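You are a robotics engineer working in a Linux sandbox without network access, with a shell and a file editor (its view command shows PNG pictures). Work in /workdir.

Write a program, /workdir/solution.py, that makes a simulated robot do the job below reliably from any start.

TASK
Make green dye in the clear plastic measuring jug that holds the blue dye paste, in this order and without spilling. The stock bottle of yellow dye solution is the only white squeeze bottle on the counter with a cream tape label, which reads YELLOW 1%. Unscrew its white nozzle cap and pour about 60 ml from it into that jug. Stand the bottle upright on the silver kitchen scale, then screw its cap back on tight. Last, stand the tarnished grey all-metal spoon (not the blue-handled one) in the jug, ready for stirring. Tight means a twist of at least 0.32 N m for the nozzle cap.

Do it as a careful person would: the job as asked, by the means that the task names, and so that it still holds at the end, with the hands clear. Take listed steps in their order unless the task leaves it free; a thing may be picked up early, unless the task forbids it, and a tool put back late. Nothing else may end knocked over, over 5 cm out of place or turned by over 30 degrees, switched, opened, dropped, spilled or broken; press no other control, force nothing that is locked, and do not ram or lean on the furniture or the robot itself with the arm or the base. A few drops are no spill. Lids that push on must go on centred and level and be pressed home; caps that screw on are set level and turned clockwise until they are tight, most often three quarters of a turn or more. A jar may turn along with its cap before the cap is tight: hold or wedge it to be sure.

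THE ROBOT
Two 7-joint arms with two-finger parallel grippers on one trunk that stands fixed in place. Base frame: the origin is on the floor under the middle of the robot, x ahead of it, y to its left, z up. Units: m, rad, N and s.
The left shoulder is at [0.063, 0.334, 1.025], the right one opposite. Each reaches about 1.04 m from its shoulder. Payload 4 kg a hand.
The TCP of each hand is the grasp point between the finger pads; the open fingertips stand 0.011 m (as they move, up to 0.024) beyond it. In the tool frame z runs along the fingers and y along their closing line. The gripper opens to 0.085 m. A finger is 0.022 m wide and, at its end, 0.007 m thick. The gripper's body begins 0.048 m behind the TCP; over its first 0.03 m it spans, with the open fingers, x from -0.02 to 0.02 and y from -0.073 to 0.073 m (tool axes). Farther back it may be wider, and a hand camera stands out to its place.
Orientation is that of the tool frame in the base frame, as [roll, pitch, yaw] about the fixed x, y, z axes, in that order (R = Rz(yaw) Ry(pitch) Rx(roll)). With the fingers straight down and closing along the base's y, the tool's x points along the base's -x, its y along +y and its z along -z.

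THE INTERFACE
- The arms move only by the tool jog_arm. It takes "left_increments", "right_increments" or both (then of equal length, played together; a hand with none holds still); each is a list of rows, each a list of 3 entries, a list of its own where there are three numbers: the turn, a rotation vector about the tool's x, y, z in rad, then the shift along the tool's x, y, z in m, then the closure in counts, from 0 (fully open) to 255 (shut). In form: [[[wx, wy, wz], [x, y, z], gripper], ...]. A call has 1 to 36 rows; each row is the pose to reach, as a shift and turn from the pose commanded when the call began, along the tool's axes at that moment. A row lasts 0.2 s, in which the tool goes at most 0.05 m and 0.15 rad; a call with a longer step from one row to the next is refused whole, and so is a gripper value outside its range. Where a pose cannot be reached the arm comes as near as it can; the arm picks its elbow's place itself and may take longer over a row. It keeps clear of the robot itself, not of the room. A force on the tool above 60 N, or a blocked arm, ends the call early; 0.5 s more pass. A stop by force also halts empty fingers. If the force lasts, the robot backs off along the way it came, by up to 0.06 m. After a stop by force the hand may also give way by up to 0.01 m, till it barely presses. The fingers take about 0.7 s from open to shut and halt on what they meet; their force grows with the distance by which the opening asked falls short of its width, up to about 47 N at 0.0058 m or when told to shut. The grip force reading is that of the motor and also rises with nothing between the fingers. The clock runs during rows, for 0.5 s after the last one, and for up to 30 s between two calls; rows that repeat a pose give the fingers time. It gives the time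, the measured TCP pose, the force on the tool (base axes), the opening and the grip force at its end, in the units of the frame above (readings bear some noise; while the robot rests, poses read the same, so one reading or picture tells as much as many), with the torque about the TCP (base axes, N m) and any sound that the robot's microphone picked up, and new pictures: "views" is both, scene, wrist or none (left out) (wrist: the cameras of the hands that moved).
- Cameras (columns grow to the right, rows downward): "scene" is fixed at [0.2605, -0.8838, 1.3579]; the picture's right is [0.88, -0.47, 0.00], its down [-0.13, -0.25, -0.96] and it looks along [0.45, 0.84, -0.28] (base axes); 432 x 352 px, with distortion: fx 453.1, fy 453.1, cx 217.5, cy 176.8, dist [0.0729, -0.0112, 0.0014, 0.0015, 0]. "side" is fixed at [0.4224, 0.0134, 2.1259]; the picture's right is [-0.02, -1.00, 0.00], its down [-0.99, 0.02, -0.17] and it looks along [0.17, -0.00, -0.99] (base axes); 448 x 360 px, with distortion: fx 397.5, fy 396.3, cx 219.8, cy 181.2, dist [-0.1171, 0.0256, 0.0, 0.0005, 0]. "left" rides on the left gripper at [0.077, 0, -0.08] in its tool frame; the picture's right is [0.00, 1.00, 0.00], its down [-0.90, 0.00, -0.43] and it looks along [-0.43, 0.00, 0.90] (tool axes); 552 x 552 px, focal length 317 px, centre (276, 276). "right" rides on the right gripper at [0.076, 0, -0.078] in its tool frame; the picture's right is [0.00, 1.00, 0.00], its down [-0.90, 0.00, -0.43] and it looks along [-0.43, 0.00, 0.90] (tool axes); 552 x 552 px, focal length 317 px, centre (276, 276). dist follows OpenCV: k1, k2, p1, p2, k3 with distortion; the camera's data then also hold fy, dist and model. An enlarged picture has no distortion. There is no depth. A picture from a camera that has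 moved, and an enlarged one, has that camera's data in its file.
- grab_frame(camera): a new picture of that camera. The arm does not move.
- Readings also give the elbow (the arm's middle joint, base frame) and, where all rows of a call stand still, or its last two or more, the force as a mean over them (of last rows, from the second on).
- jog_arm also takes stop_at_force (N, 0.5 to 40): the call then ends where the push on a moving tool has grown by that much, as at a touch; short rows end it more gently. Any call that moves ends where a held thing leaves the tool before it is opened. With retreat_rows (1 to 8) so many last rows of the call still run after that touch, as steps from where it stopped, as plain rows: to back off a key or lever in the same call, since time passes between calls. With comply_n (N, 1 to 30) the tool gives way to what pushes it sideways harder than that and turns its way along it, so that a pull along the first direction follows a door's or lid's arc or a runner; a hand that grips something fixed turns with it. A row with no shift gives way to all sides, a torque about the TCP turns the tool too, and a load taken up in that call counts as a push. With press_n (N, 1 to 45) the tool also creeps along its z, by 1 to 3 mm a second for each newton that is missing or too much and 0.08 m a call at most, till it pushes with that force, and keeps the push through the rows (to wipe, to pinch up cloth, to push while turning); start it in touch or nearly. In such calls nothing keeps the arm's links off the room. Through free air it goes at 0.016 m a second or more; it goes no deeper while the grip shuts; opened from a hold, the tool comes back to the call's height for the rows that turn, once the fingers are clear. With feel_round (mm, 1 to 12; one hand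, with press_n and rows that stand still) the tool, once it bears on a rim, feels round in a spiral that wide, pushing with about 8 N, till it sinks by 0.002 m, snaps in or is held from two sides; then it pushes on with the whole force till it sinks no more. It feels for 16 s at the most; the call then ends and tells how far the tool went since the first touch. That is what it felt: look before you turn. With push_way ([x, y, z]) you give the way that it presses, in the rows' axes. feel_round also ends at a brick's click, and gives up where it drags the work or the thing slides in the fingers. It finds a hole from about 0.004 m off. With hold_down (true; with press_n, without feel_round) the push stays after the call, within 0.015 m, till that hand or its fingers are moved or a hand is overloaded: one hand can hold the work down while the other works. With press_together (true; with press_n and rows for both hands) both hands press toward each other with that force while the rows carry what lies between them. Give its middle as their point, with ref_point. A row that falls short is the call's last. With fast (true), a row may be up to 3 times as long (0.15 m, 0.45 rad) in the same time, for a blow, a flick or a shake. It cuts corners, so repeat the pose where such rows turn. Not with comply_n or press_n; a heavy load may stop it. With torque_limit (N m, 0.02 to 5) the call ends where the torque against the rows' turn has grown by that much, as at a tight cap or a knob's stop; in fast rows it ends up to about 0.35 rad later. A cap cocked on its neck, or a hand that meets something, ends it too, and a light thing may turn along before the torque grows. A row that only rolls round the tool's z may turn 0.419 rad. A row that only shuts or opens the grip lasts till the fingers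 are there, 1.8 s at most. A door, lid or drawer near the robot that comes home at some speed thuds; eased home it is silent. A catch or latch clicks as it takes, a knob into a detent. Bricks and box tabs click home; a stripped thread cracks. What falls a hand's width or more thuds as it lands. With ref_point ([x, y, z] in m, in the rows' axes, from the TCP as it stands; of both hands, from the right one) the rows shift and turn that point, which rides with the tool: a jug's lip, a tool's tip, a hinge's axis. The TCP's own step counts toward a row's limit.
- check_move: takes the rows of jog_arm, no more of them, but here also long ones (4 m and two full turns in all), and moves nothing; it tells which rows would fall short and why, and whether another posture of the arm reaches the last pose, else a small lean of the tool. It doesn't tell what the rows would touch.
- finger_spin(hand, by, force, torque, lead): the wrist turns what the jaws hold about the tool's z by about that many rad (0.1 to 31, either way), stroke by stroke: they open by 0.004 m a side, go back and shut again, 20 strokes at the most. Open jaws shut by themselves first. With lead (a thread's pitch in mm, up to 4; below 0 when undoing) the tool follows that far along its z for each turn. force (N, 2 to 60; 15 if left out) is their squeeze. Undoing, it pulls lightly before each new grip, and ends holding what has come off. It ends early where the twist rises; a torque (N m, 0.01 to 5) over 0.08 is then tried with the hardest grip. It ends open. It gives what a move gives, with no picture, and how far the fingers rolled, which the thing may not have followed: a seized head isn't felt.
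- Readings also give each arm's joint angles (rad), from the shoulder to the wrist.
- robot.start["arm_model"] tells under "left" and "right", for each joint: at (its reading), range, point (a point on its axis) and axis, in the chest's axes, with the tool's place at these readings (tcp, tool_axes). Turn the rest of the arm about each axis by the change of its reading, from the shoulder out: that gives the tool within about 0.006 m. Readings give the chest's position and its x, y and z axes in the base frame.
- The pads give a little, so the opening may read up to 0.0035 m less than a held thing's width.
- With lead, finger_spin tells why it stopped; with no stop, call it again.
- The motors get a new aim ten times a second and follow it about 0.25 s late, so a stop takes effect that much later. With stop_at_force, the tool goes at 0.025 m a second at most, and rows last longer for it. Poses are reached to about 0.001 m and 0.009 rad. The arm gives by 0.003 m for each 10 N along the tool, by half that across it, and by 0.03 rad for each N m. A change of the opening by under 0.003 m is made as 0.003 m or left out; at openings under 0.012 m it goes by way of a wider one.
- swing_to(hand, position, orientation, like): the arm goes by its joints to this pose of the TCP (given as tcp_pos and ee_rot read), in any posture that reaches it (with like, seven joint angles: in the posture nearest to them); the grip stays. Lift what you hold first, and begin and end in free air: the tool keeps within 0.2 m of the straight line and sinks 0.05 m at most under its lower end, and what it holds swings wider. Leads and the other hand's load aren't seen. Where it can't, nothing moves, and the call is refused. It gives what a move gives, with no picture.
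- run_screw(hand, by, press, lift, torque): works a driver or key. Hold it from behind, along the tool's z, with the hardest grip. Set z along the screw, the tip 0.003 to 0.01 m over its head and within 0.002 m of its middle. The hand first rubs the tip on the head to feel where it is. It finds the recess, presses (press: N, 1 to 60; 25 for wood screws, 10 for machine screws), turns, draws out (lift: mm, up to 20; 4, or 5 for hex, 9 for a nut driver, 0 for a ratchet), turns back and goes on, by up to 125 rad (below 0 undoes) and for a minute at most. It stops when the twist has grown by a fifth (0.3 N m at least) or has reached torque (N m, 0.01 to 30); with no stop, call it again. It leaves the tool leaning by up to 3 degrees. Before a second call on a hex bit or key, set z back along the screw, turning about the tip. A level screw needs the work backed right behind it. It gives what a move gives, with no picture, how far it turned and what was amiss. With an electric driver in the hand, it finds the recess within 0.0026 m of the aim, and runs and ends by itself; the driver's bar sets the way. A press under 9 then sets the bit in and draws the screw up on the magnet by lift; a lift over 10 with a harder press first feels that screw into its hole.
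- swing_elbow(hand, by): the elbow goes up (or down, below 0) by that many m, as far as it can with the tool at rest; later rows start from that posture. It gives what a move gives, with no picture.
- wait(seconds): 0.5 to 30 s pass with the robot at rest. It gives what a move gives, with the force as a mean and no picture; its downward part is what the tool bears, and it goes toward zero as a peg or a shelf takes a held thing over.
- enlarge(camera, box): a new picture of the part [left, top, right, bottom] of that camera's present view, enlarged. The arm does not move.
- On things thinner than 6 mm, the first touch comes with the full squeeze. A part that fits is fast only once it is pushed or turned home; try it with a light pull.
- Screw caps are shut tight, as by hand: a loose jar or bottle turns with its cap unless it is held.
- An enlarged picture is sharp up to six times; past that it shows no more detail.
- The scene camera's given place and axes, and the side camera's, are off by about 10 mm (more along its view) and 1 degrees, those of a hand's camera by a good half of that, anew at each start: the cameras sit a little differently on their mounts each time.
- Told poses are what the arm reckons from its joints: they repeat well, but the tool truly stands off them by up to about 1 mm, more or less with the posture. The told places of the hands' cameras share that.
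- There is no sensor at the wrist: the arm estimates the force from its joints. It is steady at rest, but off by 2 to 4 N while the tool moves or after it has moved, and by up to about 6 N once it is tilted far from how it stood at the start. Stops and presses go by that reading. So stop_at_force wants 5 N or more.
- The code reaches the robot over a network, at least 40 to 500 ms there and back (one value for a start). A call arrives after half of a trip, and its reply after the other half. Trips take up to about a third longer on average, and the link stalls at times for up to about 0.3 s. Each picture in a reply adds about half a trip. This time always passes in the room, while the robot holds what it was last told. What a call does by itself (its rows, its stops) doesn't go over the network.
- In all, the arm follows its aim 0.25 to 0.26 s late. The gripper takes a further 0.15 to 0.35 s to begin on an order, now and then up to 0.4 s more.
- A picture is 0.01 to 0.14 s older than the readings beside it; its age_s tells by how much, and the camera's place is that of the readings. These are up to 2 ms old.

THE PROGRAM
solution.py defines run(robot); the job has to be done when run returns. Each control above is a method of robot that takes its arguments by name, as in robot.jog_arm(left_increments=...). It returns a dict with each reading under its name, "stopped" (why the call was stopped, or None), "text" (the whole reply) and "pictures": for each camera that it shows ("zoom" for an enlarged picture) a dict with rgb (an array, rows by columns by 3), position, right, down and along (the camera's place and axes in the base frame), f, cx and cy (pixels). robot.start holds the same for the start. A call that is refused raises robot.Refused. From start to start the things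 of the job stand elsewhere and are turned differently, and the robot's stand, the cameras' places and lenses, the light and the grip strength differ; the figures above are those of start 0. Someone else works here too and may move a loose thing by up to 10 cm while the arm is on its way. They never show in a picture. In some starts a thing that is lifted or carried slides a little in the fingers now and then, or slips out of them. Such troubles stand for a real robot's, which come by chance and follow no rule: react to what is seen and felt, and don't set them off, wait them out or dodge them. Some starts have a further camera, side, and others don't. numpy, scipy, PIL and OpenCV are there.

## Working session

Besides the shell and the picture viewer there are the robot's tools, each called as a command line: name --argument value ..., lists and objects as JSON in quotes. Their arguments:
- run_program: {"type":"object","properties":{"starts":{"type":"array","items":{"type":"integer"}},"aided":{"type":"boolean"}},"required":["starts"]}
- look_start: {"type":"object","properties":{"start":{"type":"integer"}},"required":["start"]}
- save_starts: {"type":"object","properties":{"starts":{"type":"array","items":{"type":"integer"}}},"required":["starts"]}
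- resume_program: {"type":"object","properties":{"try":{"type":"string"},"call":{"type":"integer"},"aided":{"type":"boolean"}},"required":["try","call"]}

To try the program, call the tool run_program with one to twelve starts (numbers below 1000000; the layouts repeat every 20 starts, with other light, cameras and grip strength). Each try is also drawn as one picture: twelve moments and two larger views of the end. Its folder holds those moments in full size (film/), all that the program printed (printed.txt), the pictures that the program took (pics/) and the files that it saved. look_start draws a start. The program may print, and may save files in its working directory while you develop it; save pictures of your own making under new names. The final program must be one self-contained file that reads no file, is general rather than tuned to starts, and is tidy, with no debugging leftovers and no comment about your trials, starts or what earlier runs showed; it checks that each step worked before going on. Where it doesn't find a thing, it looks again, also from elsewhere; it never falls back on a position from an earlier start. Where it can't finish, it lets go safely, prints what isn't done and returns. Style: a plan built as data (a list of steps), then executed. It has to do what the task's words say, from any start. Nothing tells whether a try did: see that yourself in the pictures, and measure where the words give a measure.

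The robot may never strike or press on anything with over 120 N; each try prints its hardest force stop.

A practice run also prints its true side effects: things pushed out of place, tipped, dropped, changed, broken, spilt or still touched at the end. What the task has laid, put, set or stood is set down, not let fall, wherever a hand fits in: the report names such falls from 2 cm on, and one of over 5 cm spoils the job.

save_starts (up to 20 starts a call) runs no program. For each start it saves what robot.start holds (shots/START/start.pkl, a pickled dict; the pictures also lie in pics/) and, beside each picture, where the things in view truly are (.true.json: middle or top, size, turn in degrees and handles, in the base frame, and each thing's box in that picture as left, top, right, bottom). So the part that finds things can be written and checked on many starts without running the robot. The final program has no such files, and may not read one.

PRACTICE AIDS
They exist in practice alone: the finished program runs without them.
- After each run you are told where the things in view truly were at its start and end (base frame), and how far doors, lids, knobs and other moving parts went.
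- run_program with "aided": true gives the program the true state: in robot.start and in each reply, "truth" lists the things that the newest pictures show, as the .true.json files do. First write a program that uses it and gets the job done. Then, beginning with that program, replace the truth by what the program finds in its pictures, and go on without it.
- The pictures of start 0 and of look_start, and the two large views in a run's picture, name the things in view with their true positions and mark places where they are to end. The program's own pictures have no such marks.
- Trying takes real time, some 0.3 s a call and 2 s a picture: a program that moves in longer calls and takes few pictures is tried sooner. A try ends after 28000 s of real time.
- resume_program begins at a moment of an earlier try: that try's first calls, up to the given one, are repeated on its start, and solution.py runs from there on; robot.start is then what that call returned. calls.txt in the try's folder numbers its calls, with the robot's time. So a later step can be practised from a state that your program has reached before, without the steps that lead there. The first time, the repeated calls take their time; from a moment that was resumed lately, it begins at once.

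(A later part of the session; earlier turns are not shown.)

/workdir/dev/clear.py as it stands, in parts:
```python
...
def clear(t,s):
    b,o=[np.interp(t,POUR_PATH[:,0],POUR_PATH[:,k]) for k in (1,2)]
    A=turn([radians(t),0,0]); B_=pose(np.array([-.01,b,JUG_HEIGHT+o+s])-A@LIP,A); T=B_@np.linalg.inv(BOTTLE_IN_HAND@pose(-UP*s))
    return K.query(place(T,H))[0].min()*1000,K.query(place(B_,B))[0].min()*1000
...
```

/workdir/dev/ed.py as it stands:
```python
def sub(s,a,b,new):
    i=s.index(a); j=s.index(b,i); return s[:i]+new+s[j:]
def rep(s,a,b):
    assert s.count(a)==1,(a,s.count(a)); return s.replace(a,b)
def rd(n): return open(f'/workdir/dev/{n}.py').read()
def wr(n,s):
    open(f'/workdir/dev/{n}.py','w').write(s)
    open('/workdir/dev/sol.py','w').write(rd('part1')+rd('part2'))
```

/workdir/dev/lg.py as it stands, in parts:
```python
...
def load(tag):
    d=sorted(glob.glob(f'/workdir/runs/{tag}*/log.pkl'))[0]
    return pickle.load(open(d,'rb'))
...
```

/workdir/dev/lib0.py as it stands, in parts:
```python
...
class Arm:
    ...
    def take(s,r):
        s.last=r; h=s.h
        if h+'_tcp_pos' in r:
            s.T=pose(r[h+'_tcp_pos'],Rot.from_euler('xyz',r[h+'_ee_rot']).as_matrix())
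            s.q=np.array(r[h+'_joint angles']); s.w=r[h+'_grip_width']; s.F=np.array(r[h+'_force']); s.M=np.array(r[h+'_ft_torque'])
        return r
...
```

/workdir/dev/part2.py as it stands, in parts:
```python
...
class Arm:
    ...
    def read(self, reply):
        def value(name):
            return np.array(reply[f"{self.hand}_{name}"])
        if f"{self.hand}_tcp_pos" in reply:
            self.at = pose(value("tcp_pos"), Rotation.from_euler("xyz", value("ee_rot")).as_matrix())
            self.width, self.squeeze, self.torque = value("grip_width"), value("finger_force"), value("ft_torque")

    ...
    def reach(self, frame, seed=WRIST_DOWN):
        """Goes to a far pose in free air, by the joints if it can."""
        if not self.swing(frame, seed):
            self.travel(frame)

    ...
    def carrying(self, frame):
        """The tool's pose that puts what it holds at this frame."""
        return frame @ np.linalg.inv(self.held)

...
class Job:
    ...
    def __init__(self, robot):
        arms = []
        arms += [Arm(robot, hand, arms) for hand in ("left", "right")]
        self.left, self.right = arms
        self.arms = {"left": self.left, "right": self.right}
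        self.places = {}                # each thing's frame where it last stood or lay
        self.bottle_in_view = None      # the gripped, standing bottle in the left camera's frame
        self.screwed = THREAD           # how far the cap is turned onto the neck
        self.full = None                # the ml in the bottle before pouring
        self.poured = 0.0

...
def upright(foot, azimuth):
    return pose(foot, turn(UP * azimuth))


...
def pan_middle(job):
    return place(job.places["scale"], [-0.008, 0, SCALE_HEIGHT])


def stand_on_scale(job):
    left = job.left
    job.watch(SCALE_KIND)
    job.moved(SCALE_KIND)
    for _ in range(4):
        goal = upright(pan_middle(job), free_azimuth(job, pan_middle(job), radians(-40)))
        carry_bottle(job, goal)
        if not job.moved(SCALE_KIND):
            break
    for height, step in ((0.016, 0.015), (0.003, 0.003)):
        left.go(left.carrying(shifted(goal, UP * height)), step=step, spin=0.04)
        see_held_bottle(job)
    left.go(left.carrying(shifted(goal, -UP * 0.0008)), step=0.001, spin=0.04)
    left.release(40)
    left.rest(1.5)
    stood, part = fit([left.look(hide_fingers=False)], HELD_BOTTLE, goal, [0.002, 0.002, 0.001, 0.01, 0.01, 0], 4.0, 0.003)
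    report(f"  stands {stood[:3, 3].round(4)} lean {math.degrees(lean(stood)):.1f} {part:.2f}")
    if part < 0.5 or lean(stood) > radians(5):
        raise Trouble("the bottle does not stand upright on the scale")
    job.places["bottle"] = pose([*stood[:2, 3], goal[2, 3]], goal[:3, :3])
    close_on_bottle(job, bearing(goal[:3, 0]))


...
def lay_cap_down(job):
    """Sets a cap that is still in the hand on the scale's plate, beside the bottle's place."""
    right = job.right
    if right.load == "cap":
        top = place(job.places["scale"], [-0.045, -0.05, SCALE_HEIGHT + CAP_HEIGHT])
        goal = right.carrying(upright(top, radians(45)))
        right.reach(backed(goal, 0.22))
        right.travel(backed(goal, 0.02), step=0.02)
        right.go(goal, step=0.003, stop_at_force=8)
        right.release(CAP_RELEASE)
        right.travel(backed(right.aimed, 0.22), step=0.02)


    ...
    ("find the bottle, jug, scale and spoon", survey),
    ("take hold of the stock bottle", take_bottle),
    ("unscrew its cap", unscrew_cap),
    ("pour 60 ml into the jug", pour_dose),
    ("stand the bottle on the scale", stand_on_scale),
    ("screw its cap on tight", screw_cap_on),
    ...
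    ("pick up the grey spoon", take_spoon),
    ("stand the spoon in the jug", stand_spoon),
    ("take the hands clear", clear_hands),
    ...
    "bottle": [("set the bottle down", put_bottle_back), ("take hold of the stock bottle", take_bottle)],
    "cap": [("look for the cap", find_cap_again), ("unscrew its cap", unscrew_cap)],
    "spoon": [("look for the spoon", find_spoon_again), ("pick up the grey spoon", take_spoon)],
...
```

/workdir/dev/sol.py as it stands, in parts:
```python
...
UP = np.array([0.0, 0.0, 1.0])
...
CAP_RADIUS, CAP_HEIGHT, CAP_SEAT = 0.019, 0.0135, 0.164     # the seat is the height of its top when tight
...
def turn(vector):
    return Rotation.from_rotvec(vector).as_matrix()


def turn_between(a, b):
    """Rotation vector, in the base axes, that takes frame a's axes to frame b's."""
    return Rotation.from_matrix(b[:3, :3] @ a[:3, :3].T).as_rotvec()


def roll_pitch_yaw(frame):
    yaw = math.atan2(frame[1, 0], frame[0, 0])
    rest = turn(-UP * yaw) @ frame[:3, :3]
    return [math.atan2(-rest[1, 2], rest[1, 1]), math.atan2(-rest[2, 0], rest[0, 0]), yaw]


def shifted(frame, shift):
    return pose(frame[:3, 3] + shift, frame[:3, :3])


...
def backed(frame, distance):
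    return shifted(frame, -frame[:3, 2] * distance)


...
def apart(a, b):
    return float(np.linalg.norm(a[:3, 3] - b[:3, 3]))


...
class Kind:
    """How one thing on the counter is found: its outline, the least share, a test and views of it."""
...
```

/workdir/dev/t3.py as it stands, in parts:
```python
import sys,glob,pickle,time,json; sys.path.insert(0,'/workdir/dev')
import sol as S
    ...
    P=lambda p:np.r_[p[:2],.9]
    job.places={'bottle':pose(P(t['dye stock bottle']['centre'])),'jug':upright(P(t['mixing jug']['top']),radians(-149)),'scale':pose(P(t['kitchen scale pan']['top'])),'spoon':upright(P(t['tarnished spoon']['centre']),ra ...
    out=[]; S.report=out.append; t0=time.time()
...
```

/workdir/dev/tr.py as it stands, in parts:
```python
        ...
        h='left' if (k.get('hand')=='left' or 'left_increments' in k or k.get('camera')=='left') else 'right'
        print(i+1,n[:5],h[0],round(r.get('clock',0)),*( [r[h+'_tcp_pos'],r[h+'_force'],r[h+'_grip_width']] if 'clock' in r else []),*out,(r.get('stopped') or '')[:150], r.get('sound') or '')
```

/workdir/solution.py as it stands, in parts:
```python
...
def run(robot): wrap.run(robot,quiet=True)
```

```bash
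cd /workdir/dev && cat > mock.py <<'E'
"""kinematic mock: exercises the program's logic, with injected faults"""
import sys,pickle,json,importlib; sys.path.insert(0,'/workdir/dev')
import numpy as np
S=importlib.import_module(sys.argv[1] if len(sys.argv)>1 else 'sol')
from scipy.spatial.transform import Rotation
class Refused(Exception): pass
class Mock:
    Refused=Refused
    def __init__(s,n,fault=None):
        s.start=pickle.load(open(f'/workdir/shots/{n}/start.pkl','rb')); s.fault=fault; s.n=0
        s.T={h:S.pose(s.start[h+'_tcp_pos'],Rotation.from_euler('xyz',s.start[h+'_ee_rot']).as_matrix()) for h in('left','right')}
        s.g={'left':0,'right':0}; s.w={'left':.085,'right':.085}; s.f={'left':0,'right':0}; s.turn=0
        t={x['name']:x for x in json.load(open(f'/workdir/shots/{n}/pics/000_scene.true.json'))['things']}; P=lambda p:np.r_[p[:2],.9]
        s.places={'bottle':S.pose(P(t['dye stock bottle']['centre'])),'jug':S.upright(P(t['mixing jug']['top']),np.radians(-149)),'scale':S.pose(P(t['kitchen scale pan']['top'])),'spoon':S.upright(P(t['tarnished spoon']['centre']),np.radians(t['tarnished spoon']['yaw']))}
    def reply(s,stopped=None):
        s.n+=1; r={'stopped':stopped}
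        if s.fault and s.fault(s): s.fault=None
        for h,T in s.T.items(): r.update({h+'_tcp_pos':T[:3,3],h+'_ee_rot':S.roll_pitch_yaw(T),h+'_grip_width':s.w[h],h+'_finger_force':s.f[h],h+'_ft_torque':[0,0,0]})
        return r
    def jog_arm(s,views=None,torque_limit=None,stop_at_force=None,**k):
        (key,rows),=k.items(); h=key.split('_')[0]; assert 1<=len(rows)<=36
        T0=prev=s.T[h]
        for w,p,g in rows:
            T=T0@S.pose(p,S.turn(w)); assert S.apart(T,prev)<=.05 and np.linalg.norm(S.turn_between(prev,T))<=.15,(S.apart(T,prev),S.turn_between(prev,T))
            if torque_limit: s.turn-=S.turn_between(prev,T)[2]
            prev=s.T[h]=T
            if torque_limit and s.turn>np.radians(400): return s.reply('torque')
        if g!=s.g[h]:
            s.g[h]=g; s.f[h]=40*(g==255); s.w[h]=.085*(1-g/255) if g<255 else .038 if h=='right' else .017 if T[2,2]<-.9 else .05
        return s.reply()
    def swing_to(s,hand,position,orientation,like):
        s.T[hand]=S.pose(position,Rotation.from_euler('xyz',orientation).as_matrix()); return s.reply()
    def wait(s,seconds): return s.reply()
class FS:
    pose=np.eye(4)
S.Arm.look=lambda self,hide_fingers=True:FS()
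S.fit=lambda shots,o,start,*a:(start,.9)
S.share=lambda *a:.9
S.calibrate=lambda shots:({'left':np.eye(4),'right':np.eye(4)},100)
S.spout_turned=lambda shots,f:f
S.Kind.among=lambda self,*a:R.places[self.name]
S.cap_gap=lambda *a:GAP[0]
S.seen_volume=lambda shot,b,lo,hi:150 if lo==100 else 90
S.report=lambda t:None
GAP=[0.0]; cur=['']; out=[]
def pr(t): cur[0]=t; out.append(t)
S.print=pr
def slip(step,hand,cond,w=0.0,f=1):
    def fault(s):
        if cur[0].startswith(step) and s.g[hand]==255 and cond(s.T[hand]): s.w[hand]=w; s.f[hand]=f; return True
    return fault
def fail(step,after):
    c=[0]
    def fault(s):
        c[0]+=cur[0].startswith(step)
        if c[0]>after: s.fault=None; raise Refused('test')
    return fault
cases={'plain':None,'bottle out':slip('pour','left',lambda T:T[2,3]>1.05),'bottle neck':slip('pour','left',lambda T:abs(T[2,1])>.5,.034,40),
 'cap':slip('unscrew','right',lambda T:T[2,3]>1.12),'cap2':slip('screw','right',lambda T:T[2,3]<1.1),'spoon':slip('pick','left',lambda T:T[2,3]>1.0),'spoon2':slip('stand the spoon','left',lambda T:True)}
for st,n in (('find',3),('take hold',4),('unscrew',6),('pour',8),('stand the bottle',4),('screw',2),('screw',12),('stand the spoon',4)): cases[f'fail {st} {n}']=fail(st,n)
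for name,f in cases.items():
    R=Mock(3,f); out.clear(); S.run(R)
    print(name,R.n,'|',' / '.join(o[:22] for o in out if name!='plain' and (o.startswith(('stopped','while','not','done','set the','look for')))) ,{h:T[:3,3].round(2).tolist() for h,T in R.T.items()},R.g)
E
python mock.py
```

```text
plain 117 |  {'left': [0.51, 0.03, 1.2], 'right': [0.37, -0.24, 1.2]} {'left': 0, 'right': 0}
bottle out 127 | stopped: the bottle ha / set the bottle down / done, with about 60 ml {'left': [0.51, 0.03, 1.2], 'right': [0.37, -0.24, 1.2]} {'left': 0, 'right': 0}
bottle neck 134 | stopped: the bottle ha / set the bottle down / done, with about 60 ml {'left': [0.51, 0.03, 1.2], 'right': [0.37, -0.24, 1.2]} {'left': 0, 'right': 0}
cap 126 | stopped: the cap has s / look for the cap / done, with about 60 ml {'left': [0.51, 0.03, 1.2], 'right': [0.37, -0.24, 1.2]} {'left': 0, 'right': 0}
cap2 130 | stopped: the cap has s / look for the cap / done, with about 60 ml {'left': [0.51, 0.03, 1.2], 'right': [0.37, -0.24, 1.2]} {'left': 0, 'right': 0}
spoon 128 | stopped: the spoon has / look for the spoon / done, with about 60 ml {'left': [0.51, 0.03, 1.2], 'right': [0.37, -0.24, 1.2]} {'left': 0, 'right': 0}
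spoon2 129 | stopped: the spoon has / look for the spoon / done, with about 60 ml {'left': [0.51, 0.03, 1.2], 'right': [0.37, -0.24, 1.2]} {'left': 0, 'right': 0}
fail find 3 117 | done, with about 60 ml {'left': [0.51, 0.03, 1.2], 'right': [0.37, -0.24, 1.2]} {'left': 0, 'right': 0}
fail take hold 4 22 | stopped: test / not done: take hold of {'left': [0.42, -0.18, 1.2], 'right': [0.42, -0.47, 1.2]} {'left': 0, 'right': 0}
fail unscrew 6 32 | stopped: test / not done: unscrew its  {'left': [0.47, -0.19, 1.2], 'right': [0.54, -0.25, 1.2]} {'left': 0, 'right': 0}
fail pour 8 67 | stopped: test / not done: pour 60 ml i {'left': [0.47, -0.19, 1.2], 'right': [0.49, -0.48, 1.2]} {'left': 0, 'right': 0}
fail stand the bottle 4 74 | stopped: test / not done: stand the bo {'left': [0.47, -0.19, 1.2], 'right': [0.49, -0.48, 1.2]} {'left': 0, 'right': 0}
fail screw 2 78 | stopped: test / not done: screw its ca {'left': [0.54, -0.29, 1.2], 'right': [0.49, -0.48, 1.2]} {'left': 0, 'right': 0}
fail screw 12 86 | stopped: test / not done: screw its ca {'left': [0.54, -0.29, 1.2], 'right': [0.58, -0.31, 1.2]} {'left': 0, 'right': 0}
fail stand the spoon 4 120 | stopped: test / not done: stand the sp {'left': [0.37, 0.38, 1.2], 'right': [0.37, -0.24, 1.2]} {'left': 0, 'right': 0}
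```

```bash
cd /workdir/dev && python - <<'E'
from ed import *
s=rd('part2')
s=sub(s,'''    """Sets a cap that is still''',"        right.reach(backed(goal, 0.22))",'''    """Sets a cap that is still in the hand where the bottle first stood, or on the scale if that is free."""
    right = job.right
    if right.load == "cap":
        goal = right.carrying(shifted(job.vacated if job.vacated is not None else pose(pan_middle(job)), UP * CAP_HEIGHT))
''')
s=rep(s,'''    job.places["bottle"] = pose([*stood[:2, 3], goal[2, 3]], goal[:3, :3])
''','''    job.vacated, job.places["bottle"] = job.places["bottle"], pose([*stood[:2, 3], goal[2, 3]], goal[:3, :3])
''')
s=rep(s,'''        self.bottle_in_view = None  ''','''        self.vacated = None             # the bottle's place before it went onto the scale
        self.bottle_in_view = None  ''')
wr('part2',s)
E
python mock.py | cut -c1-150 | tail -8
```

```text
fail find 3 117 | done, with about 60 ml {'left': [0.51, 0.03, 1.2], 'right': [0.37, -0.24, 1.2]} {'left': 0, 'right': 0}
fail take hold 4 22 | stopped: test / not done: take hold of {'left': [0.42, -0.18, 1.2], 'right': [0.42, -0.47, 1.2]} {'left': 0, 'right': 0}
fail unscrew 6 32 | stopped: test / not done: unscrew its  {'left': [0.47, -0.19, 1.2], 'right': [0.54, -0.25, 1.2]} {'left': 0, 'right': 0}
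fail pour 8 67 | stopped: test / not done: pour 60 ml i {'left': [0.47, -0.19, 1.2], 'right': [0.49, -0.35, 1.2]} {'left': 0, 'right': 0}
fail stand the bottle 4 74 | stopped: test / not done: stand the bo {'left': [0.47, -0.19, 1.2], 'right': [0.49, -0.35, 1.2]} {'left': 0, 'right': 0}
fail screw 2 78 | stopped: test / not done: screw its ca {'left': [0.54, -0.29, 1.2], 'right': [0.45, -0.18, 1.2]} {'left': 0, 'right': 0}
fail screw 12 86 | stopped: test / not done: screw its ca {'left': [0.54, -0.29, 1.2], 'right': [0.58, -0.31, 1.2]} {'left': 0, 'right': 0}
fail stand the spoon 4 120 | stopped: test / not done: stand the sp {'left': [0.37, 0.38, 1.2], 'right': [0.37, -0.24, 1.2]} {'left': 0, 'right': 0}
```

run_program --starts '[5,6,12,13,14,15,16,17,18,20,21,22]' --aided true

```text
start 5: the program ran to its end; ended at 340 s after 165 calls; force stops 0; side effects: none; picture: runs/017_start5/film.png
truly, at the start (base frame, m): dye stock bottle middle [0.707, -0.204, 0.981], turned 115.0 degrees; plastic measuring jug middle [0.665, -0.011, 0.956], turned -149.0 degrees; kitchen scale pan top [0.748, -0.35, 0.918], turned -90.0 degrees; tarnished spoon middle [0.66, 0.378, 0.904], turned -90.0 degrees; mixing jug top [0.65, -0.02, 0.904], turned -149.0 degrees; nozzle cap middle [0.707, -0.204, 1.068], turned 115.0 degrees; blue-handled spoon middle [0.662, 0.205, 0.906], turned 73.0 degrees
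truly, at the end (base frame, m): dye stock bottle middle [0.74, -0.35, 0.999], turned 87.0 degrees; plastic measuring jug middle [0.665, -0.011, 0.956], turned -149.0 degrees; kitchen scale pan top [0.748, -0.35, 0.918], turned -90.0 degrees; tarnished spoon middle [0.655, -0.041, 0.979], turned 103.0 degrees; mixing jug top [0.65, -0.02, 0.904], turned -149.0 degrees; ringed tablespoon measure middle [0.698, 0.044, 0.905], turned 166.0 degrees; nozzle cap middle [0.74, -0.35, 1.086], turned 136.0 degrees; teaspoon measure middle [0.732, 0.065, 0.902], turned 97.0 degrees; spoon ring middle [0.753, 0.042, 0.912], turned to -0.0 degrees (shut -40.0, open 40.0); blue-handled spoon middle [0.662, 0.205, 0.906], turned 73.0 degrees; eighth-teaspoon measure middle [0.803, 0.06, 0.903], turned to -0.0 degrees (shut -70.0, open 70.0); half-teaspoon measure middle [0.811, -0.013, 0.902], turned 40.0 degrees; kitchen scale tare button middle [0.644, -0.405, 0.919], slid to -0.0 (shut 0.0, open 0.002); squeeze bottle middle [0.901, 0.181, 0.981], turned -70.0 degrees; kitchen scale middle [0.73, -0.35, 0.909], turned -90.0 degrees; narrow powder spatula middle [0.841, -0.12, 0.904], turned -87.0 degrees
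truly, parts that move: kitchen scale tare button slides from 0 (shut) to 2 (open) mm: -0 at the start, -0 to -0 on the way, -0 at the end; dial turns from 0 (shut) to 355 (open) degrees: 0 at the start, 0 to 0 on the way, 0 at the end; eighth-teaspoon measure turns from -70 (shut) to 70 (open) degrees: -0 at the start, -0 to -0 on the way, -0 at the end; spoon ring turns from -40 (shut) to 40 (open) degrees: -0 at the start, -0 to -0 on the way, -0 at the end
== done, with about 61 ml poured

start 6: the program ran to its end; ended at 338 s after 165 calls; force stops 0; side effects: none; picture: runs/017_start6/film.png
truly, at the start (base frame, m): dye stock bottle middle [0.674, -0.155, 0.981], turned -23.0 degrees; plastic measuring jug middle [0.615, 0.039, 0.956], turned -149.0 degrees; kitchen scale pan top [0.698, -0.3, 0.918], turned -90.0 degrees; tarnished spoon middle [0.61, 0.428, 0.904], turned -90.0 degrees; mixing jug top [0.6, 0.03, 0.904], turned -149.0 degrees; nozzle cap middle [0.674, -0.155, 1.068], turned -23.0 degrees; kitchen scale tare button middle [0.594, -0.355, 0.919], slid to -0.0 (shut 0.0, open 0.002); blue-handled spoon middle [0.612, 0.255, 0.906], turned 73.0 degrees
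truly, at the end (base frame, m): dye stock bottle middle [0.689, -0.299, 0.999], turned -57.0 degrees; plastic measuring jug middle [0.615, 0.039, 0.956], turned -149.0 degrees; kitchen scale pan top [0.698, -0.3, 0.918], turned -90.0 degrees; tarnished spoon middle [0.605, 0.009, 0.979], turned 105.0 degrees; mixing jug top [0.6, 0.03, 0.904], turned -149.0 degrees; ringed tablespoon measure middle [0.648, 0.094, 0.905], turned 166.0 degrees; nozzle cap middle [0.689, -0.299, 1.086], turned -15.0 degrees; teaspoon measure middle [0.682, 0.115, 0.902], turned 97.0 degrees; spoon ring middle [0.703, 0.092, 0.912], turned to -0.0 degrees (shut -40.0, open 40.0); blue-handled spoon middle [0.612, 0.255, 0.906], turned 73.0 degrees; eighth-teaspoon measure middle [0.753, 0.11, 0.903], turned to -0.0 degrees (shut -70.0, open 70.0); half-teaspoon measure middle [0.761, 0.037, 0.902], turned 40.0 degrees; kitchen scale tare button middle [0.594, -0.355, 0.919], slid to -0.0 (shut 0.0, open 0.002); squeeze bottle middle [0.851, 0.231, 0.981], turned -70.0 degrees; kitchen scale middle [0.68, -0.3, 0.909], turned -90.0 degrees; narrow powder spatula middle [0.791, -0.07, 0.904], turned -87.0 degrees
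truly, parts that move: kitchen scale tare button slides from 0 (shut) to 2 (open) mm: -0 at the start, -0 to -0 on the way, -0 at the end; dial turns from 0 (shut) to 355 (open) degrees: 0 at the start, 0 to 0 on the way, 0 at the end; spoon ring turns from -40 (shut) to 40 (open) degrees: -0 at the start, -0 to -0 on the way, -0 at the end; eighth-teaspoon measure turns from -70 (shut) to 70 (open) degrees: -0 at the start, -0 to -0 on the way, -0 at the end
== done, with about 62 ml poured

start 12: the program ran to its end; ended at 391 s after 165 calls; force stops 0; side effects: none; picture: runs/017_start12/film.png
truly, at the start (base frame, m): dye stock bottle middle [0.67, -0.195, 0.981], turned -20.0 degrees; plastic measuring jug middle [0.615, -0.011, 0.956], turned -149.0 degrees; kitchen scale pan top [0.698, -0.35, 0.918], turned -90.0 degrees; tarnished spoon middle [0.61, 0.378, 0.904], turned -90.0 degrees; mixing jug top [0.6, -0.02, 0.904], turned -149.0 degrees; nozzle cap middle [0.67, -0.195, 1.068], turned -20.0 degrees; blue-handled spoon middle [0.612, 0.205, 0.906], turned 73.0 degrees; ringed tablespoon measure middle [0.648, 0.044, 0.905], turned 166.0 degrees
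truly, at the end (base frame, m): dye stock bottle middle [0.691, -0.351, 0.999], turned -56.0 degrees; plastic measuring jug middle [0.615, -0.011, 0.956], turned -149.0 degrees; kitchen scale pan top [0.698, -0.35, 0.918], turned -90.0 degrees; tarnished spoon middle [0.605, -0.041, 0.979], turned 103.0 degrees; mixing jug top [0.6, -0.02, 0.904], turned -149.0 degrees; ringed tablespoon measure middle [0.648, 0.044, 0.905], turned 166.0 degrees; nozzle cap middle [0.691, -0.351, 1.086], turned -14.0 degrees; teaspoon measure middle [0.682, 0.065, 0.902], turned 97.0 degrees; blue-handled spoon middle [0.612, 0.205, 0.906], turned 73.0 degrees; eighth-teaspoon measure middle [0.753, 0.06, 0.903], turned to -0.0 degrees (shut -70.0, open 70.0); half-teaspoon measure middle [0.761, -0.013, 0.902], turned 40.0 degrees; kitchen scale tare button middle [0.594, -0.405, 0.919], slid to -0.0 (shut 0.0, open 0.002); squeeze bottle middle [0.851, 0.181, 0.981], turned -70.0 degrees; kitchen scale middle [0.68, -0.35, 0.909], turned -90.0 degrees; narrow powder spatula middle [0.791, -0.12, 0.904], turned -87.0 degrees; nozzle tip cover middle [0.952, 0.019, 1.08], turned -168.0 degrees
truly, parts that move: kitchen scale tare button slides from 0 (shut) to 2 (open) mm: -0 at the start, -0 to -0 on the way, -0 at the end; dial turns from 0 (shut) to 355 (open) degrees: 0 at the start, 0 to 0 on the way, 0 at the end; spoon ring turns from -40 (shut) to 40 (open) degrees: -0 at the start, -0 to -0 on the way, -0 at the end; eighth-teaspoon measure turns from -70 (shut) to 70 (open) degrees: -0 at the start, -0 to -0 on the way, -0 at the end
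== done, with about 60 ml poured

start 13: the program ran to its end; ended at 382 s after 165 calls; force stops 0; side effects: none; picture: runs/017_start13/film.png
truly, at the start (base frame, m): dye stock bottle middle [0.722, -0.159, 0.981], turned -14.0 degrees; plastic measuring jug middle [0.615, -0.011, 0.956], turned -149.0 degrees; kitchen scale pan top [0.698, -0.35, 0.918], turned -90.0 degrees; tarnished spoon middle [0.599, 0.425, 0.904], turned -112.0 degrees; mixing jug top [0.6, -0.02, 0.904], turned -149.0 degrees; blue-handled spoon middle [0.612, 0.205, 0.906], turned 73.0 degrees; nozzle cap middle [0.721, -0.159, 1.068], turned -14.0 degrees; ringed tablespoon measure middle [0.648, 0.044, 0.905], turned 166.0 degrees
truly, at the end (base frame, m): dye stock bottle middle [0.69, -0.351, 0.999], turned -69.0 degrees; plastic measuring jug middle [0.615, -0.011, 0.956], turned -149.0 degrees; kitchen scale pan top [0.698, -0.35, 0.918], turned -90.0 degrees; tarnished spoon middle [0.604, -0.041, 0.979], turned 105.0 degrees; mixing jug top [0.6, -0.02, 0.904], turned -149.0 degrees; ringed tablespoon measure middle [0.648, 0.044, 0.905], turned 166.0 degrees; nozzle cap middle [0.69, -0.351, 1.086], turned -3.0 degrees; teaspoon measure middle [0.682, 0.065, 0.902], turned 97.0 degrees; blue-handled spoon middle [0.612, 0.205, 0.906], turned 73.0 degrees; eighth-teaspoon measure middle [0.753, 0.06, 0.903], turned to -0.0 degrees (shut -70.0, open 70.0); half-teaspoon measure middle [0.761, -0.013, 0.902], turned 40.0 degrees; kitchen scale tare button middle [0.594, -0.405, 0.919], slid to -0.0 (shut 0.0, open 0.002); squeeze bottle middle [0.851, 0.181, 0.981], turned -70.0 degrees; kitchen scale middle [0.68, -0.35, 0.909], turned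 -90.0 degrees; narrow powder spatula middle [0.791, -0.12, 0.904], turned -87.0 degrees; nozzle tip cover middle [0.952, 0.019, 1.08], turned -168.0 degrees
truly, parts that move: kitchen scale tare button slides from 0 (shut) to 2 (open) mm: -0 at the start, -0 to -0 on the way, -0 at the end; dial turns from 0 (shut) to 355 (open) degrees: 0 at the start, 0 to 0 on the way, 0 at the end; spoon ring turns from -40 (shut) to 40 (open) degrees: -0 at the start, -0 to -0 on the way, -0 at the end; eighth-teaspoon measure turns from -70 (shut) to 70 (open) degrees: -0 at the start, -0 to -0 on the way, -0 at the end
== done, with about 60 ml poured

start 14: the program ran to its end; ended at 440 s after 179 calls; force stops 0; side effects: none; picture: runs/017_start14/film.png
truly, at the start (base frame, m): dye stock bottle middle [0.63, -0.207, 0.981], turned -15.0 degrees; plastic measuring jug middle [0.615, -0.011, 0.956], turned -149.0 degrees; kitchen scale pan top [0.698, -0.35, 0.918], turned -90.0 degrees; tarnished spoon middle [0.594, 0.477, 0.904], turned 95.0 degrees; mixing jug top [0.6, -0.02, 0.904], turned -149.0 degrees; nozzle cap middle [0.63, -0.207, 1.068], turned -15.0 degrees; blue-handled spoon middle [0.612, 0.205, 0.906], turned 73.0 degrees; ringed tablespoon measure middle [0.648, 0.044, 0.905], turned 166.0 degrees; teaspoon measure middle [0.682, 0.065, 0.902], turned 97.0 degrees
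truly, at the end (base frame, m): dye stock bottle middle [0.687, -0.351, 0.999], turned -51.0 degrees; plastic measuring jug middle [0.615, -0.011, 0.956], turned -149.0 degrees; kitchen scale pan top [0.698, -0.35, 0.918], turned -90.0 degrees; tarnished spoon middle [0.594, 0.477, 0.904], turned 95.0 degrees; mixing jug top [0.6, -0.02, 0.904], turned -149.0 degrees; nozzle cap middle [0.687, -0.351, 1.086], turned -6.0 degrees; kitchen scale tare button middle [0.594, -0.405, 0.919], slid to -0.0 (shut 0.0, open 0.002); kitchen scale middle [0.68, -0.35, 0.909], turned -90.0 degrees; glass measuring cup middle [0.744, 0.362, 0.943], turned -50.0 degrees
truly, parts that move: kitchen scale tare button slides from 0 (shut) to 2 (open) mm: -0 at the start, -0 to -0 on the way, -0 at the end; dial turns from 0 (shut) to 355 (open) degrees: 0 at the start, 0 to 0 on the way, 0 at the end; spoon ring turns from -40 (shut) to 40 (open) degrees: -0 at the start, -0 to -0 on the way, -0 at the end; eighth-teaspoon measure turns from -70 (shut) to 70 (open) degrees: -0 at the start, -0 to -0 on the way, -0 at the end
== stopped: the spoon could not be picked up

start 15: the program ran to its end; ended at 344 s after 165 calls; force stops 0; side effects: none; picture: runs/017_start15/film.png
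truly, at the start (base frame, m): dye stock bottle middle [0.661, -0.188, 0.981], turned 67.0 degrees; plastic measuring jug middle [0.615, -0.011, 0.956], turned -149.0 degrees; kitchen scale pan top [0.698, -0.35, 0.918], turned -90.0 degrees; tarnished spoon middle [0.609, 0.463, 0.904], turned 97.0 degrees; mixing jug top [0.6, -0.02, 0.904], turned -149.0 degrees; blue-handled spoon middle [0.612, 0.205, 0.906], turned 73.0 degrees; ringed tablespoon measure middle [0.648, 0.044, 0.905], turned 166.0 degrees
truly, at the end (base frame, m): dye stock bottle middle [0.688, -0.351, 0.999], turned 33.0 degrees; plastic measuring jug middle [0.615, -0.011, 0.956], turned -149.0 degrees; kitchen scale pan top [0.698, -0.35, 0.918], turned -90.0 degrees; tarnished spoon middle [0.605, -0.041, 0.979], turned 104.0 degrees; mixing jug top [0.6, -0.02, 0.904], turned -149.0 degrees; ringed tablespoon measure middle [0.648, 0.044, 0.905], turned 166.0 degrees; nozzle cap middle [0.688, -0.351, 1.086], turned 91.0 degrees; teaspoon measure middle [0.682, 0.065, 0.902], turned 97.0 degrees; spoon ring middle [0.703, 0.042, 0.912], turned to -0.0 degrees (shut -40.0, open 40.0); blue-handled spoon middle [0.612, 0.205, 0.906], turned 73.0 degrees; eighth-teaspoon measure middle [0.753, 0.06, 0.903], turned to -0.0 degrees (shut -70.0, open 70.0); half-teaspoon measure middle [0.761, -0.013, 0.902], turned 40.0 degrees; kitchen scale tare button middle [0.594, -0.405, 0.919], slid to -0.0 (shut 0.0, open 0.002); squeeze bottle middle [0.851, 0.181, 0.981], turned -70.0 degrees; kitchen scale middle [0.68, -0.35, 0.909], turned -90.0 degrees; narrow powder spatula middle [0.791, -0.12, 0.904], turned -87.0 degrees
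truly, parts that move: kitchen scale tare button slides from 0 (shut) to 2 (open) mm: -0 at the start, -0 to -0 on the way, -0 at the end; dial turns from 0 (shut) to 355 (open) degrees: 0 at the start, 0 to 0 on the way, 0 at the end; spoon ring turns from -40 (shut) to 40 (open) degrees: -0 at the start, -0 to -0 on the way, -0 at the end; eighth-teaspoon measure turns from -70 (shut) to 70 (open) degrees: -0 at the start, -0 to -0 on the way, -0 at the end
== done, with about 60 ml poured

start 16: the program ran to its end; ended at 328 s after 165 calls; force stops 0; side effects: none; picture: runs/017_start16/film.png
truly, at the start (base frame, m): dye stock bottle middle [0.665, -0.163, 0.981], turned 173.0 degrees; plastic measuring jug middle [0.665, -0.011, 0.956], turned -149.0 degrees; kitchen scale pan top [0.748, -0.35, 0.918], turned -90.0 degrees; tarnished spoon middle [0.66, 0.378, 0.904], turned -90.0 degrees; mixing jug top [0.65, -0.02, 0.904], turned -149.0 degrees; nozzle cap middle [0.665, -0.163, 1.068], turned 173.0 degrees; blue-handled spoon middle [0.662, 0.205, 0.906], turned 73.0 degrees; ringed tablespoon measure middle [0.698, 0.044, 0.905], turned 166.0 degrees
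truly, at the end (base frame, m): dye stock bottle middle [0.741, -0.352, 0.999], turned 122.0 degrees; plastic measuring jug middle [0.665, -0.011, 0.956], turned -149.0 degrees; kitchen scale pan top [0.748, -0.35, 0.918], turned -90.0 degrees; tarnished spoon middle [0.655, -0.041, 0.979], turned 104.0 degrees; mixing jug top [0.65, -0.02, 0.904], turned -149.0 degrees; ringed tablespoon measure middle [0.698, 0.044, 0.905], turned 166.0 degrees; nozzle cap middle [0.741, -0.352, 1.086], turned -177.0 degrees; teaspoon measure middle [0.732, 0.065, 0.902], turned 97.0 degrees; blue-handled spoon middle [0.662, 0.205, 0.906], turned 73.0 degrees; eighth-teaspoon measure middle [0.803, 0.06, 0.903], turned to -0.0 degrees (shut -70.0, open 70.0); half-teaspoon measure middle [0.811, -0.013, 0.902], turned 40.0 degrees; kitchen scale tare button middle [0.644, -0.405, 0.919], slid to -0.0 (shut 0.0, open 0.002); squeeze bottle middle [0.901, 0.181, 0.981], turned -70.0 degrees; kitchen scale middle [0.73, -0.35, 0.909], turned -90.0 degrees; narrow powder spatula middle [0.841, -0.12, 0.904], turned -87.0 degrees; nozzle tip cover middle [1.002, 0.019, 1.08], turned -168.0 degrees
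truly, parts that move: kitchen scale tare button slides from 0 (shut) to 2 (open) mm: -0 at the start, -0 to -0 on the way, -0 at the end; dial turns from 0 (shut) to 355 (open) degrees: 0 at the start, 0 to 0 on the way, 0 at the end; eighth-teaspoon measure turns from -70 (shut) to 70 (open) degrees: -0 at the start, -0 to -0 on the way, -0 at the end; spoon ring turns from -40 (shut) to 40 (open) degrees: -0 at the start, -0 to -0 on the way, -0 at the end
== done, with about 60 ml poured

start 17: the program ran to its end; ended at 231 s after 102 calls; force stops 0; side effects: stock yellow/cap is still touched; picture: runs/017_start17/film.png
truly, at the start (base frame, m): dye stock bottle middle [0.724, -0.183, 0.981], turned 38.0 degrees; plastic measuring jug middle [0.615, -0.011, 0.956], turned -149.0 degrees; kitchen scale pan top [0.698, -0.35, 0.918], turned -90.0 degrees; tarnished spoon middle [0.622, 0.455, 0.904], turned 94.0 degrees; mixing jug top [0.6, -0.02, 0.904], turned -149.0 degrees; blue-handled spoon middle [0.612, 0.205, 0.906], turned 73.0 degrees
truly, at the end (base frame, m): dye stock bottle middle [0.681, -0.341, 0.999], turned 5.0 degrees; plastic measuring jug middle [0.615, -0.011, 0.956], turned -149.0 degrees; kitchen scale pan top [0.698, -0.35, 0.918], turned -90.0 degrees; tarnished spoon middle [0.622, 0.455, 0.904], turned 94.0 degrees; mixing jug top [0.6, -0.02, 0.904], turned -149.0 degrees; nozzle cap middle [0.609, -0.347, 1.015], turned 104.0 degrees; kitchen scale tare button middle [0.594, -0.405, 0.919], slid to -0.0 (shut 0.0, open 0.002); kitchen scale middle [0.68, -0.35, 0.909], turned -90.0 degrees; narrow powder spatula middle [0.791, -0.12, 0.904], turned -87.0 degrees; paper towel middle [0.807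, -0.14, 0.9], its own corners [[0.719, -0.057, 0.9], [0.747, -0.245, 0.9], [0.895, -0.223, 0.9], [0.868, -0.035, 0.9]], 100% lying open; wide powder spatula middle [0.818, -0.126, 0.904], turned -85.0 degrees; nozzle cap middle [0.89, -0.325, 0.917], turned -90.0 degrees; half-teaspoon measure middle [0.761, -0.013, 0.902], turned 40.0 degrees; ringed tablespoon measure middle [0.648, 0.044, 0.905], turned 166.0 degrees; eighth-teaspoon measure middle [0.753, 0.06, 0.903], turned to -0.0 degrees (shut -70.0, open 70.0); funnel middle [1.02, -0.25, 0.944], turned -90.0 degrees
truly, parts that move: kitchen scale tare button slides from 0 (shut) to 2 (open) mm: -0 at the start, -0 to -0 on the way, -0 at the end; dial turns from 0 (shut) to 355 (open) degrees: 0 at the start, 0 to 0 on the way, 0 at the end; spoon ring turns from -40 (shut) to 40 (open) degrees: -0 at the start, -0 to -0 on the way, -0 at the end; eighth-teaspoon measure turns from -70 (shut) to 70 (open) degrees: -0 at the start, -0 to -0 on the way, -0 at the end
== stopped: the bottle does not stand upright on the scale

start 18: the program ran to its end; ended at 348 s after 165 calls; force stops 0; side effects: none; picture: runs/017_start18/film.png
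truly, at the start (base frame, m): dye stock bottle middle [0.668, -0.175, 0.981], turned 73.0 degrees; plastic measuring jug middle [0.615, -0.011, 0.956], turned -149.0 degrees; kitchen scale pan top [0.698, -0.35, 0.918], turned -90.0 degrees; tarnished spoon middle [0.631, 0.446, 0.904], turned -98.0 degrees; mixing jug top [0.6, -0.02, 0.904], turned -149.0 degrees; nozzle cap middle [0.668, -0.175, 1.068], turned 73.0 degrees; blue-handled spoon middle [0.612, 0.205, 0.906], turned 73.0 degrees; ringed tablespoon measure middle [0.648, 0.044, 0.905], turned 166.0 degrees; teaspoon measure middle [0.682, 0.065, 0.902], turned 97.0 degrees
truly, at the end (base frame, m): dye stock bottle middle [0.689, -0.35, 0.999], turned 24.0 degrees; plastic measuring jug middle [0.615, -0.011, 0.956], turned -149.0 degrees; kitchen scale pan top [0.698, -0.35, 0.918], turned -90.0 degrees; tarnished spoon middle [0.605, -0.041, 0.979], turned 105.0 degrees; mixing jug top [0.6, -0.02, 0.904], turned -149.0 degrees; ringed tablespoon measure middle [0.648, 0.044, 0.905], turned 166.0 degrees; nozzle cap middle [0.689, -0.35, 1.086], turned 90.0 degrees; teaspoon measure middle [0.682, 0.065, 0.902], turned 97.0 degrees; spoon ring middle [0.703, 0.042, 0.912], turned to -0.0 degrees (shut -40.0, open 40.0); blue-handled spoon middle [0.612, 0.205, 0.906], turned 73.0 degrees; eighth-teaspoon measure middle [0.753, 0.06, 0.903], turned to -0.0 degrees (shut -70.0, open 70.0); half-teaspoon measure middle [0.761, -0.013, 0.902], turned 40.0 degrees; kitchen scale tare button middle [0.594, -0.405, 0.919], slid to -0.0 (shut 0.0, open 0.002); squeeze bottle middle [0.851, 0.181, 0.981], turned -70.0 degrees; kitchen scale middle [0.68, -0.35, 0.909], turned -90.0 degrees; narrow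 powder spatula middle [0.791, -0.12, 0.904], turned -87.0 degrees
truly, parts that move: kitchen scale tare button slides from 0 (shut) to 2 (open) mm: -0 at the start, -0 to -0 on the way, -0 at the end; dial turns from 0 (shut) to 355 (open) degrees: 0 at the start, 0 to 0 on the way, 0 at the end; spoon ring turns from -40 (shut) to 40 (open) degrees: -0 at the start, -0 to -0 on the way, -0 at the end; eighth-teaspoon measure turns from -70 (shut) to 70 (open) degrees: -0 at the start, -0 to -0 on the way, -0 at the end
== done, with about 60 ml poured

start 20: the program ran to its end; ended at 381 s after 165 calls; force stops 0; side effects: none; picture: runs/017_start20/film.png
truly, at the start (base frame, m): dye stock bottle middle [0.744, -0.221, 0.981], turned -11.0 degrees; plastic measuring jug middle [0.665, -0.011, 0.956], turned -149.0 degrees; kitchen scale pan top [0.748, -0.35, 0.918], turned -90.0 degrees; tarnished spoon middle [0.665, 0.417, 0.904], turned -87.0 degrees; mixing jug top [0.65, -0.02, 0.904], turned -149.0 degrees; nozzle cap middle [0.744, -0.221, 1.068], turned -11.0 degrees
truly, at the end (base frame, m): dye stock bottle middle [0.742, -0.351, 0.999], turned -43.0 degrees; plastic measuring jug middle [0.665, -0.011, 0.956], turned -149.0 degrees; kitchen scale pan top [0.748, -0.35, 0.918], turned -90.0 degrees; tarnished spoon middle [0.655, -0.041, 0.979], turned 105.0 degrees; mixing jug top [0.65, -0.02, 0.904], turned -149.0 degrees; ringed tablespoon measure middle [0.698, 0.044, 0.905], turned 166.0 degrees; teaspoon measure middle [0.732, 0.065, 0.902], turned 97.0 degrees; nozzle cap middle [0.742, -0.351, 1.086], turned 15.0 degrees; blue-handled spoon middle [0.662, 0.205, 0.906], turned 73.0 degrees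; eighth-teaspoon measure middle [0.803, 0.06, 0.903], turned to -0.0 degrees (shut -70.0, open 70.0); half-teaspoon measure middle [0.811, -0.013, 0.902], turned 40.0 degrees; kitchen scale tare button middle [0.644, -0.405, 0.919], slid to -0.0 (shut 0.0, open 0.002); squeeze bottle middle [0.901, 0.181, 0.981], turned -70.0 degrees; nozzle tip cover middle [1.002, 0.019, 1.08], turned -168.0 degrees; narrow powder spatula middle [0.841, -0.12, 0.904], turned -87.0 degrees; kitchen scale middle [0.73, -0.35, 0.909], turned -90.0 degrees
truly, parts that move: kitchen scale tare button slides from 0 (shut) to 2 (open) mm: -0 at the start, -0 to -0 on the way, -0 at the end; dial turns from 0 (shut) to 355 (open) degrees: 0 at the start, 0 to 0 on the way, 0 at the end; spoon ring turns from -40 (shut) to 40 (open) degrees: -0 at the start, -0 to -0 on the way, -0 at the end; eighth-teaspoon measure turns from -70 (shut) to 70 (open) degrees: -0 at the start, -0 to -0 on the way, -0 at the end
== done, with about 61 ml poured

start 21: the program ran to its end; ended at 398 s after 186 calls; force stops 0; side effects: none; picture: runs/017_start21/film.png
truly, at the start (base frame, m): dye stock bottle middle [0.77, -0.11, 0.981], turned -79.0 degrees; plastic measuring jug middle [0.665, 0.039, 0.956], turned -149.0 degrees; kitchen scale pan top [0.748, -0.3, 0.918], turned -90.0 degrees; tarnished spoon middle [0.66, 0.428, 0.904], turned -90.0 degrees; mixing jug top [0.65, 0.03, 0.904], turned -149.0 degrees; nozzle cap middle [0.769, -0.11, 1.068], turned -79.0 degrees
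truly, at the end (base frame, m): dye stock bottle middle [0.739, -0.298, 0.999], turned -135.0 degrees; plastic measuring jug middle [0.665, 0.039, 0.956], turned -149.0 degrees; kitchen scale pan top [0.748, -0.3, 0.918], turned -90.0 degrees; tarnished spoon middle [0.656, 0.009, 0.979], turned 105.0 degrees; mixing jug top [0.65, 0.03, 0.904], turned -149.0 degrees; ringed tablespoon measure middle [0.698, 0.094, 0.905], turned 166.0 degrees; nozzle cap middle [0.739, -0.298, 1.086], turned -51.0 degrees; teaspoon measure middle [0.732, 0.115, 0.902], turned 97.0 degrees; blue-handled spoon middle [0.662, 0.255, 0.906], turned 73.0 degrees; eighth-teaspoon measure middle [0.803, 0.11, 0.903], turned to -0.0 degrees (shut -70.0, open 70.0); half-teaspoon measure middle [0.811, 0.037, 0.902], turned 40.0 degrees; kitchen scale tare button middle [0.644, -0.355, 0.919], slid to -0.0 (shut 0.0, open 0.002); squeeze bottle middle [0.901, 0.231, 0.981], turned -70.0 degrees; kitchen scale middle [0.73, -0.3, 0.909], turned -90.0 degrees; nozzle tip cover middle [1.002, 0.069, 1.08], turned -168.0 degrees; narrow powder spatula middle [0.841, -0.07, 0.904], turned -87.0 degrees
truly, parts that move: kitchen scale tare button slides from 0 (shut) to 2 (open) mm: -0 at the start, -0 to -0 on the way, -0 at the end; dial turns from 0 (shut) to 355 (open) degrees: 0 at the start, 0 to 0 on the way, 0 at the end; spoon ring turns from -40 (shut) to 40 (open) degrees: -0 at the start, -0 to -0 on the way, -0 at the end; eighth-teaspoon measure turns from -70 (shut) to 70 (open) degrees: -0 at the start, -0 to -0 on the way, -0 at the end
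== done, with about 62 ml poured

start 22: the program ran to its end; ended at 340 s after 165 calls; force stops 0; side effects: none; picture: runs/017_start22/film.png
truly, at the start (base frame, m): dye stock bottle middle [0.761, -0.251, 0.981], turned 115.0 degrees; plastic measuring jug middle [0.665, -0.061, 0.956], turned -149.0 degrees; kitchen scale pan top [0.748, -0.4, 0.918], turned -90.0 degrees; tarnished spoon middle [0.659, 0.404, 0.904], turned 89.0 degrees; mixing jug top [0.65, -0.07, 0.904], turned -149.0 degrees; blue-handled spoon middle [0.662, 0.155, 0.906], turned 73.0 degrees; ringed tablespoon measure middle [0.698, -0.006, 0.905], turned 166.0 degrees
truly, at the end (base frame, m): dye stock bottle middle [0.742, -0.401, 0.999], turned 80.0 degrees; plastic measuring jug middle [0.665, -0.061, 0.956], turned -149.0 degrees; kitchen scale pan top [0.748, -0.4, 0.918], turned -90.0 degrees; tarnished spoon middle [0.655, -0.091, 0.979], turned 105.0 degrees; mixing jug top [0.65, -0.07, 0.904], turned -149.0 degrees; ringed tablespoon measure middle [0.698, -0.006, 0.905], turned 166.0 degrees; teaspoon measure middle [0.732, 0.015, 0.902], turned 97.0 degrees; nozzle cap middle [0.742, -0.401, 1.086], turned 133.0 degrees; blue-handled spoon middle [0.662, 0.155, 0.906], turned 73.0 degrees; eighth-teaspoon measure middle [0.803, 0.01, 0.903], turned to -0.0 degrees (shut -70.0, open 70.0); half-teaspoon measure middle [0.811, -0.063, 0.902], turned 40.0 degrees; kitchen scale tare button middle [0.644, -0.455, 0.919], slid to -0.0 (shut 0.0, open 0.002); squeeze bottle middle [0.901, 0.131, 0.981], turned -70.0 degrees; nozzle tip cover middle [1.002, -0.031, 1.08], turned -168.0 degrees; kitchen scale middle [0.73, -0.4, 0.909],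 turned -90.0 degrees; narrow powder spatula middle [0.841, -0.17, 0.904], turned -87.0 degrees
truly, parts that move: kitchen scale tare button slides from 0 (shut) to 2 (open) mm: -0 at the start, -0 to -0 on the way, -0 at the end; dial turns from 0 (shut) to 355 (open) degrees: 0 at the start, 0 to 0 on the way, 0 at the end; eighth-teaspoon measure turns from -70 (shut) to 70 (open) degrees: -0 at the start, -0 to -0 on the way, -0 at the end; spoon ring turns from -40 (shut) to 40 (open) degrees: -0 at the start, -0 to -0 on the way, -0 at the end
== done, with about 62 ml poured
```

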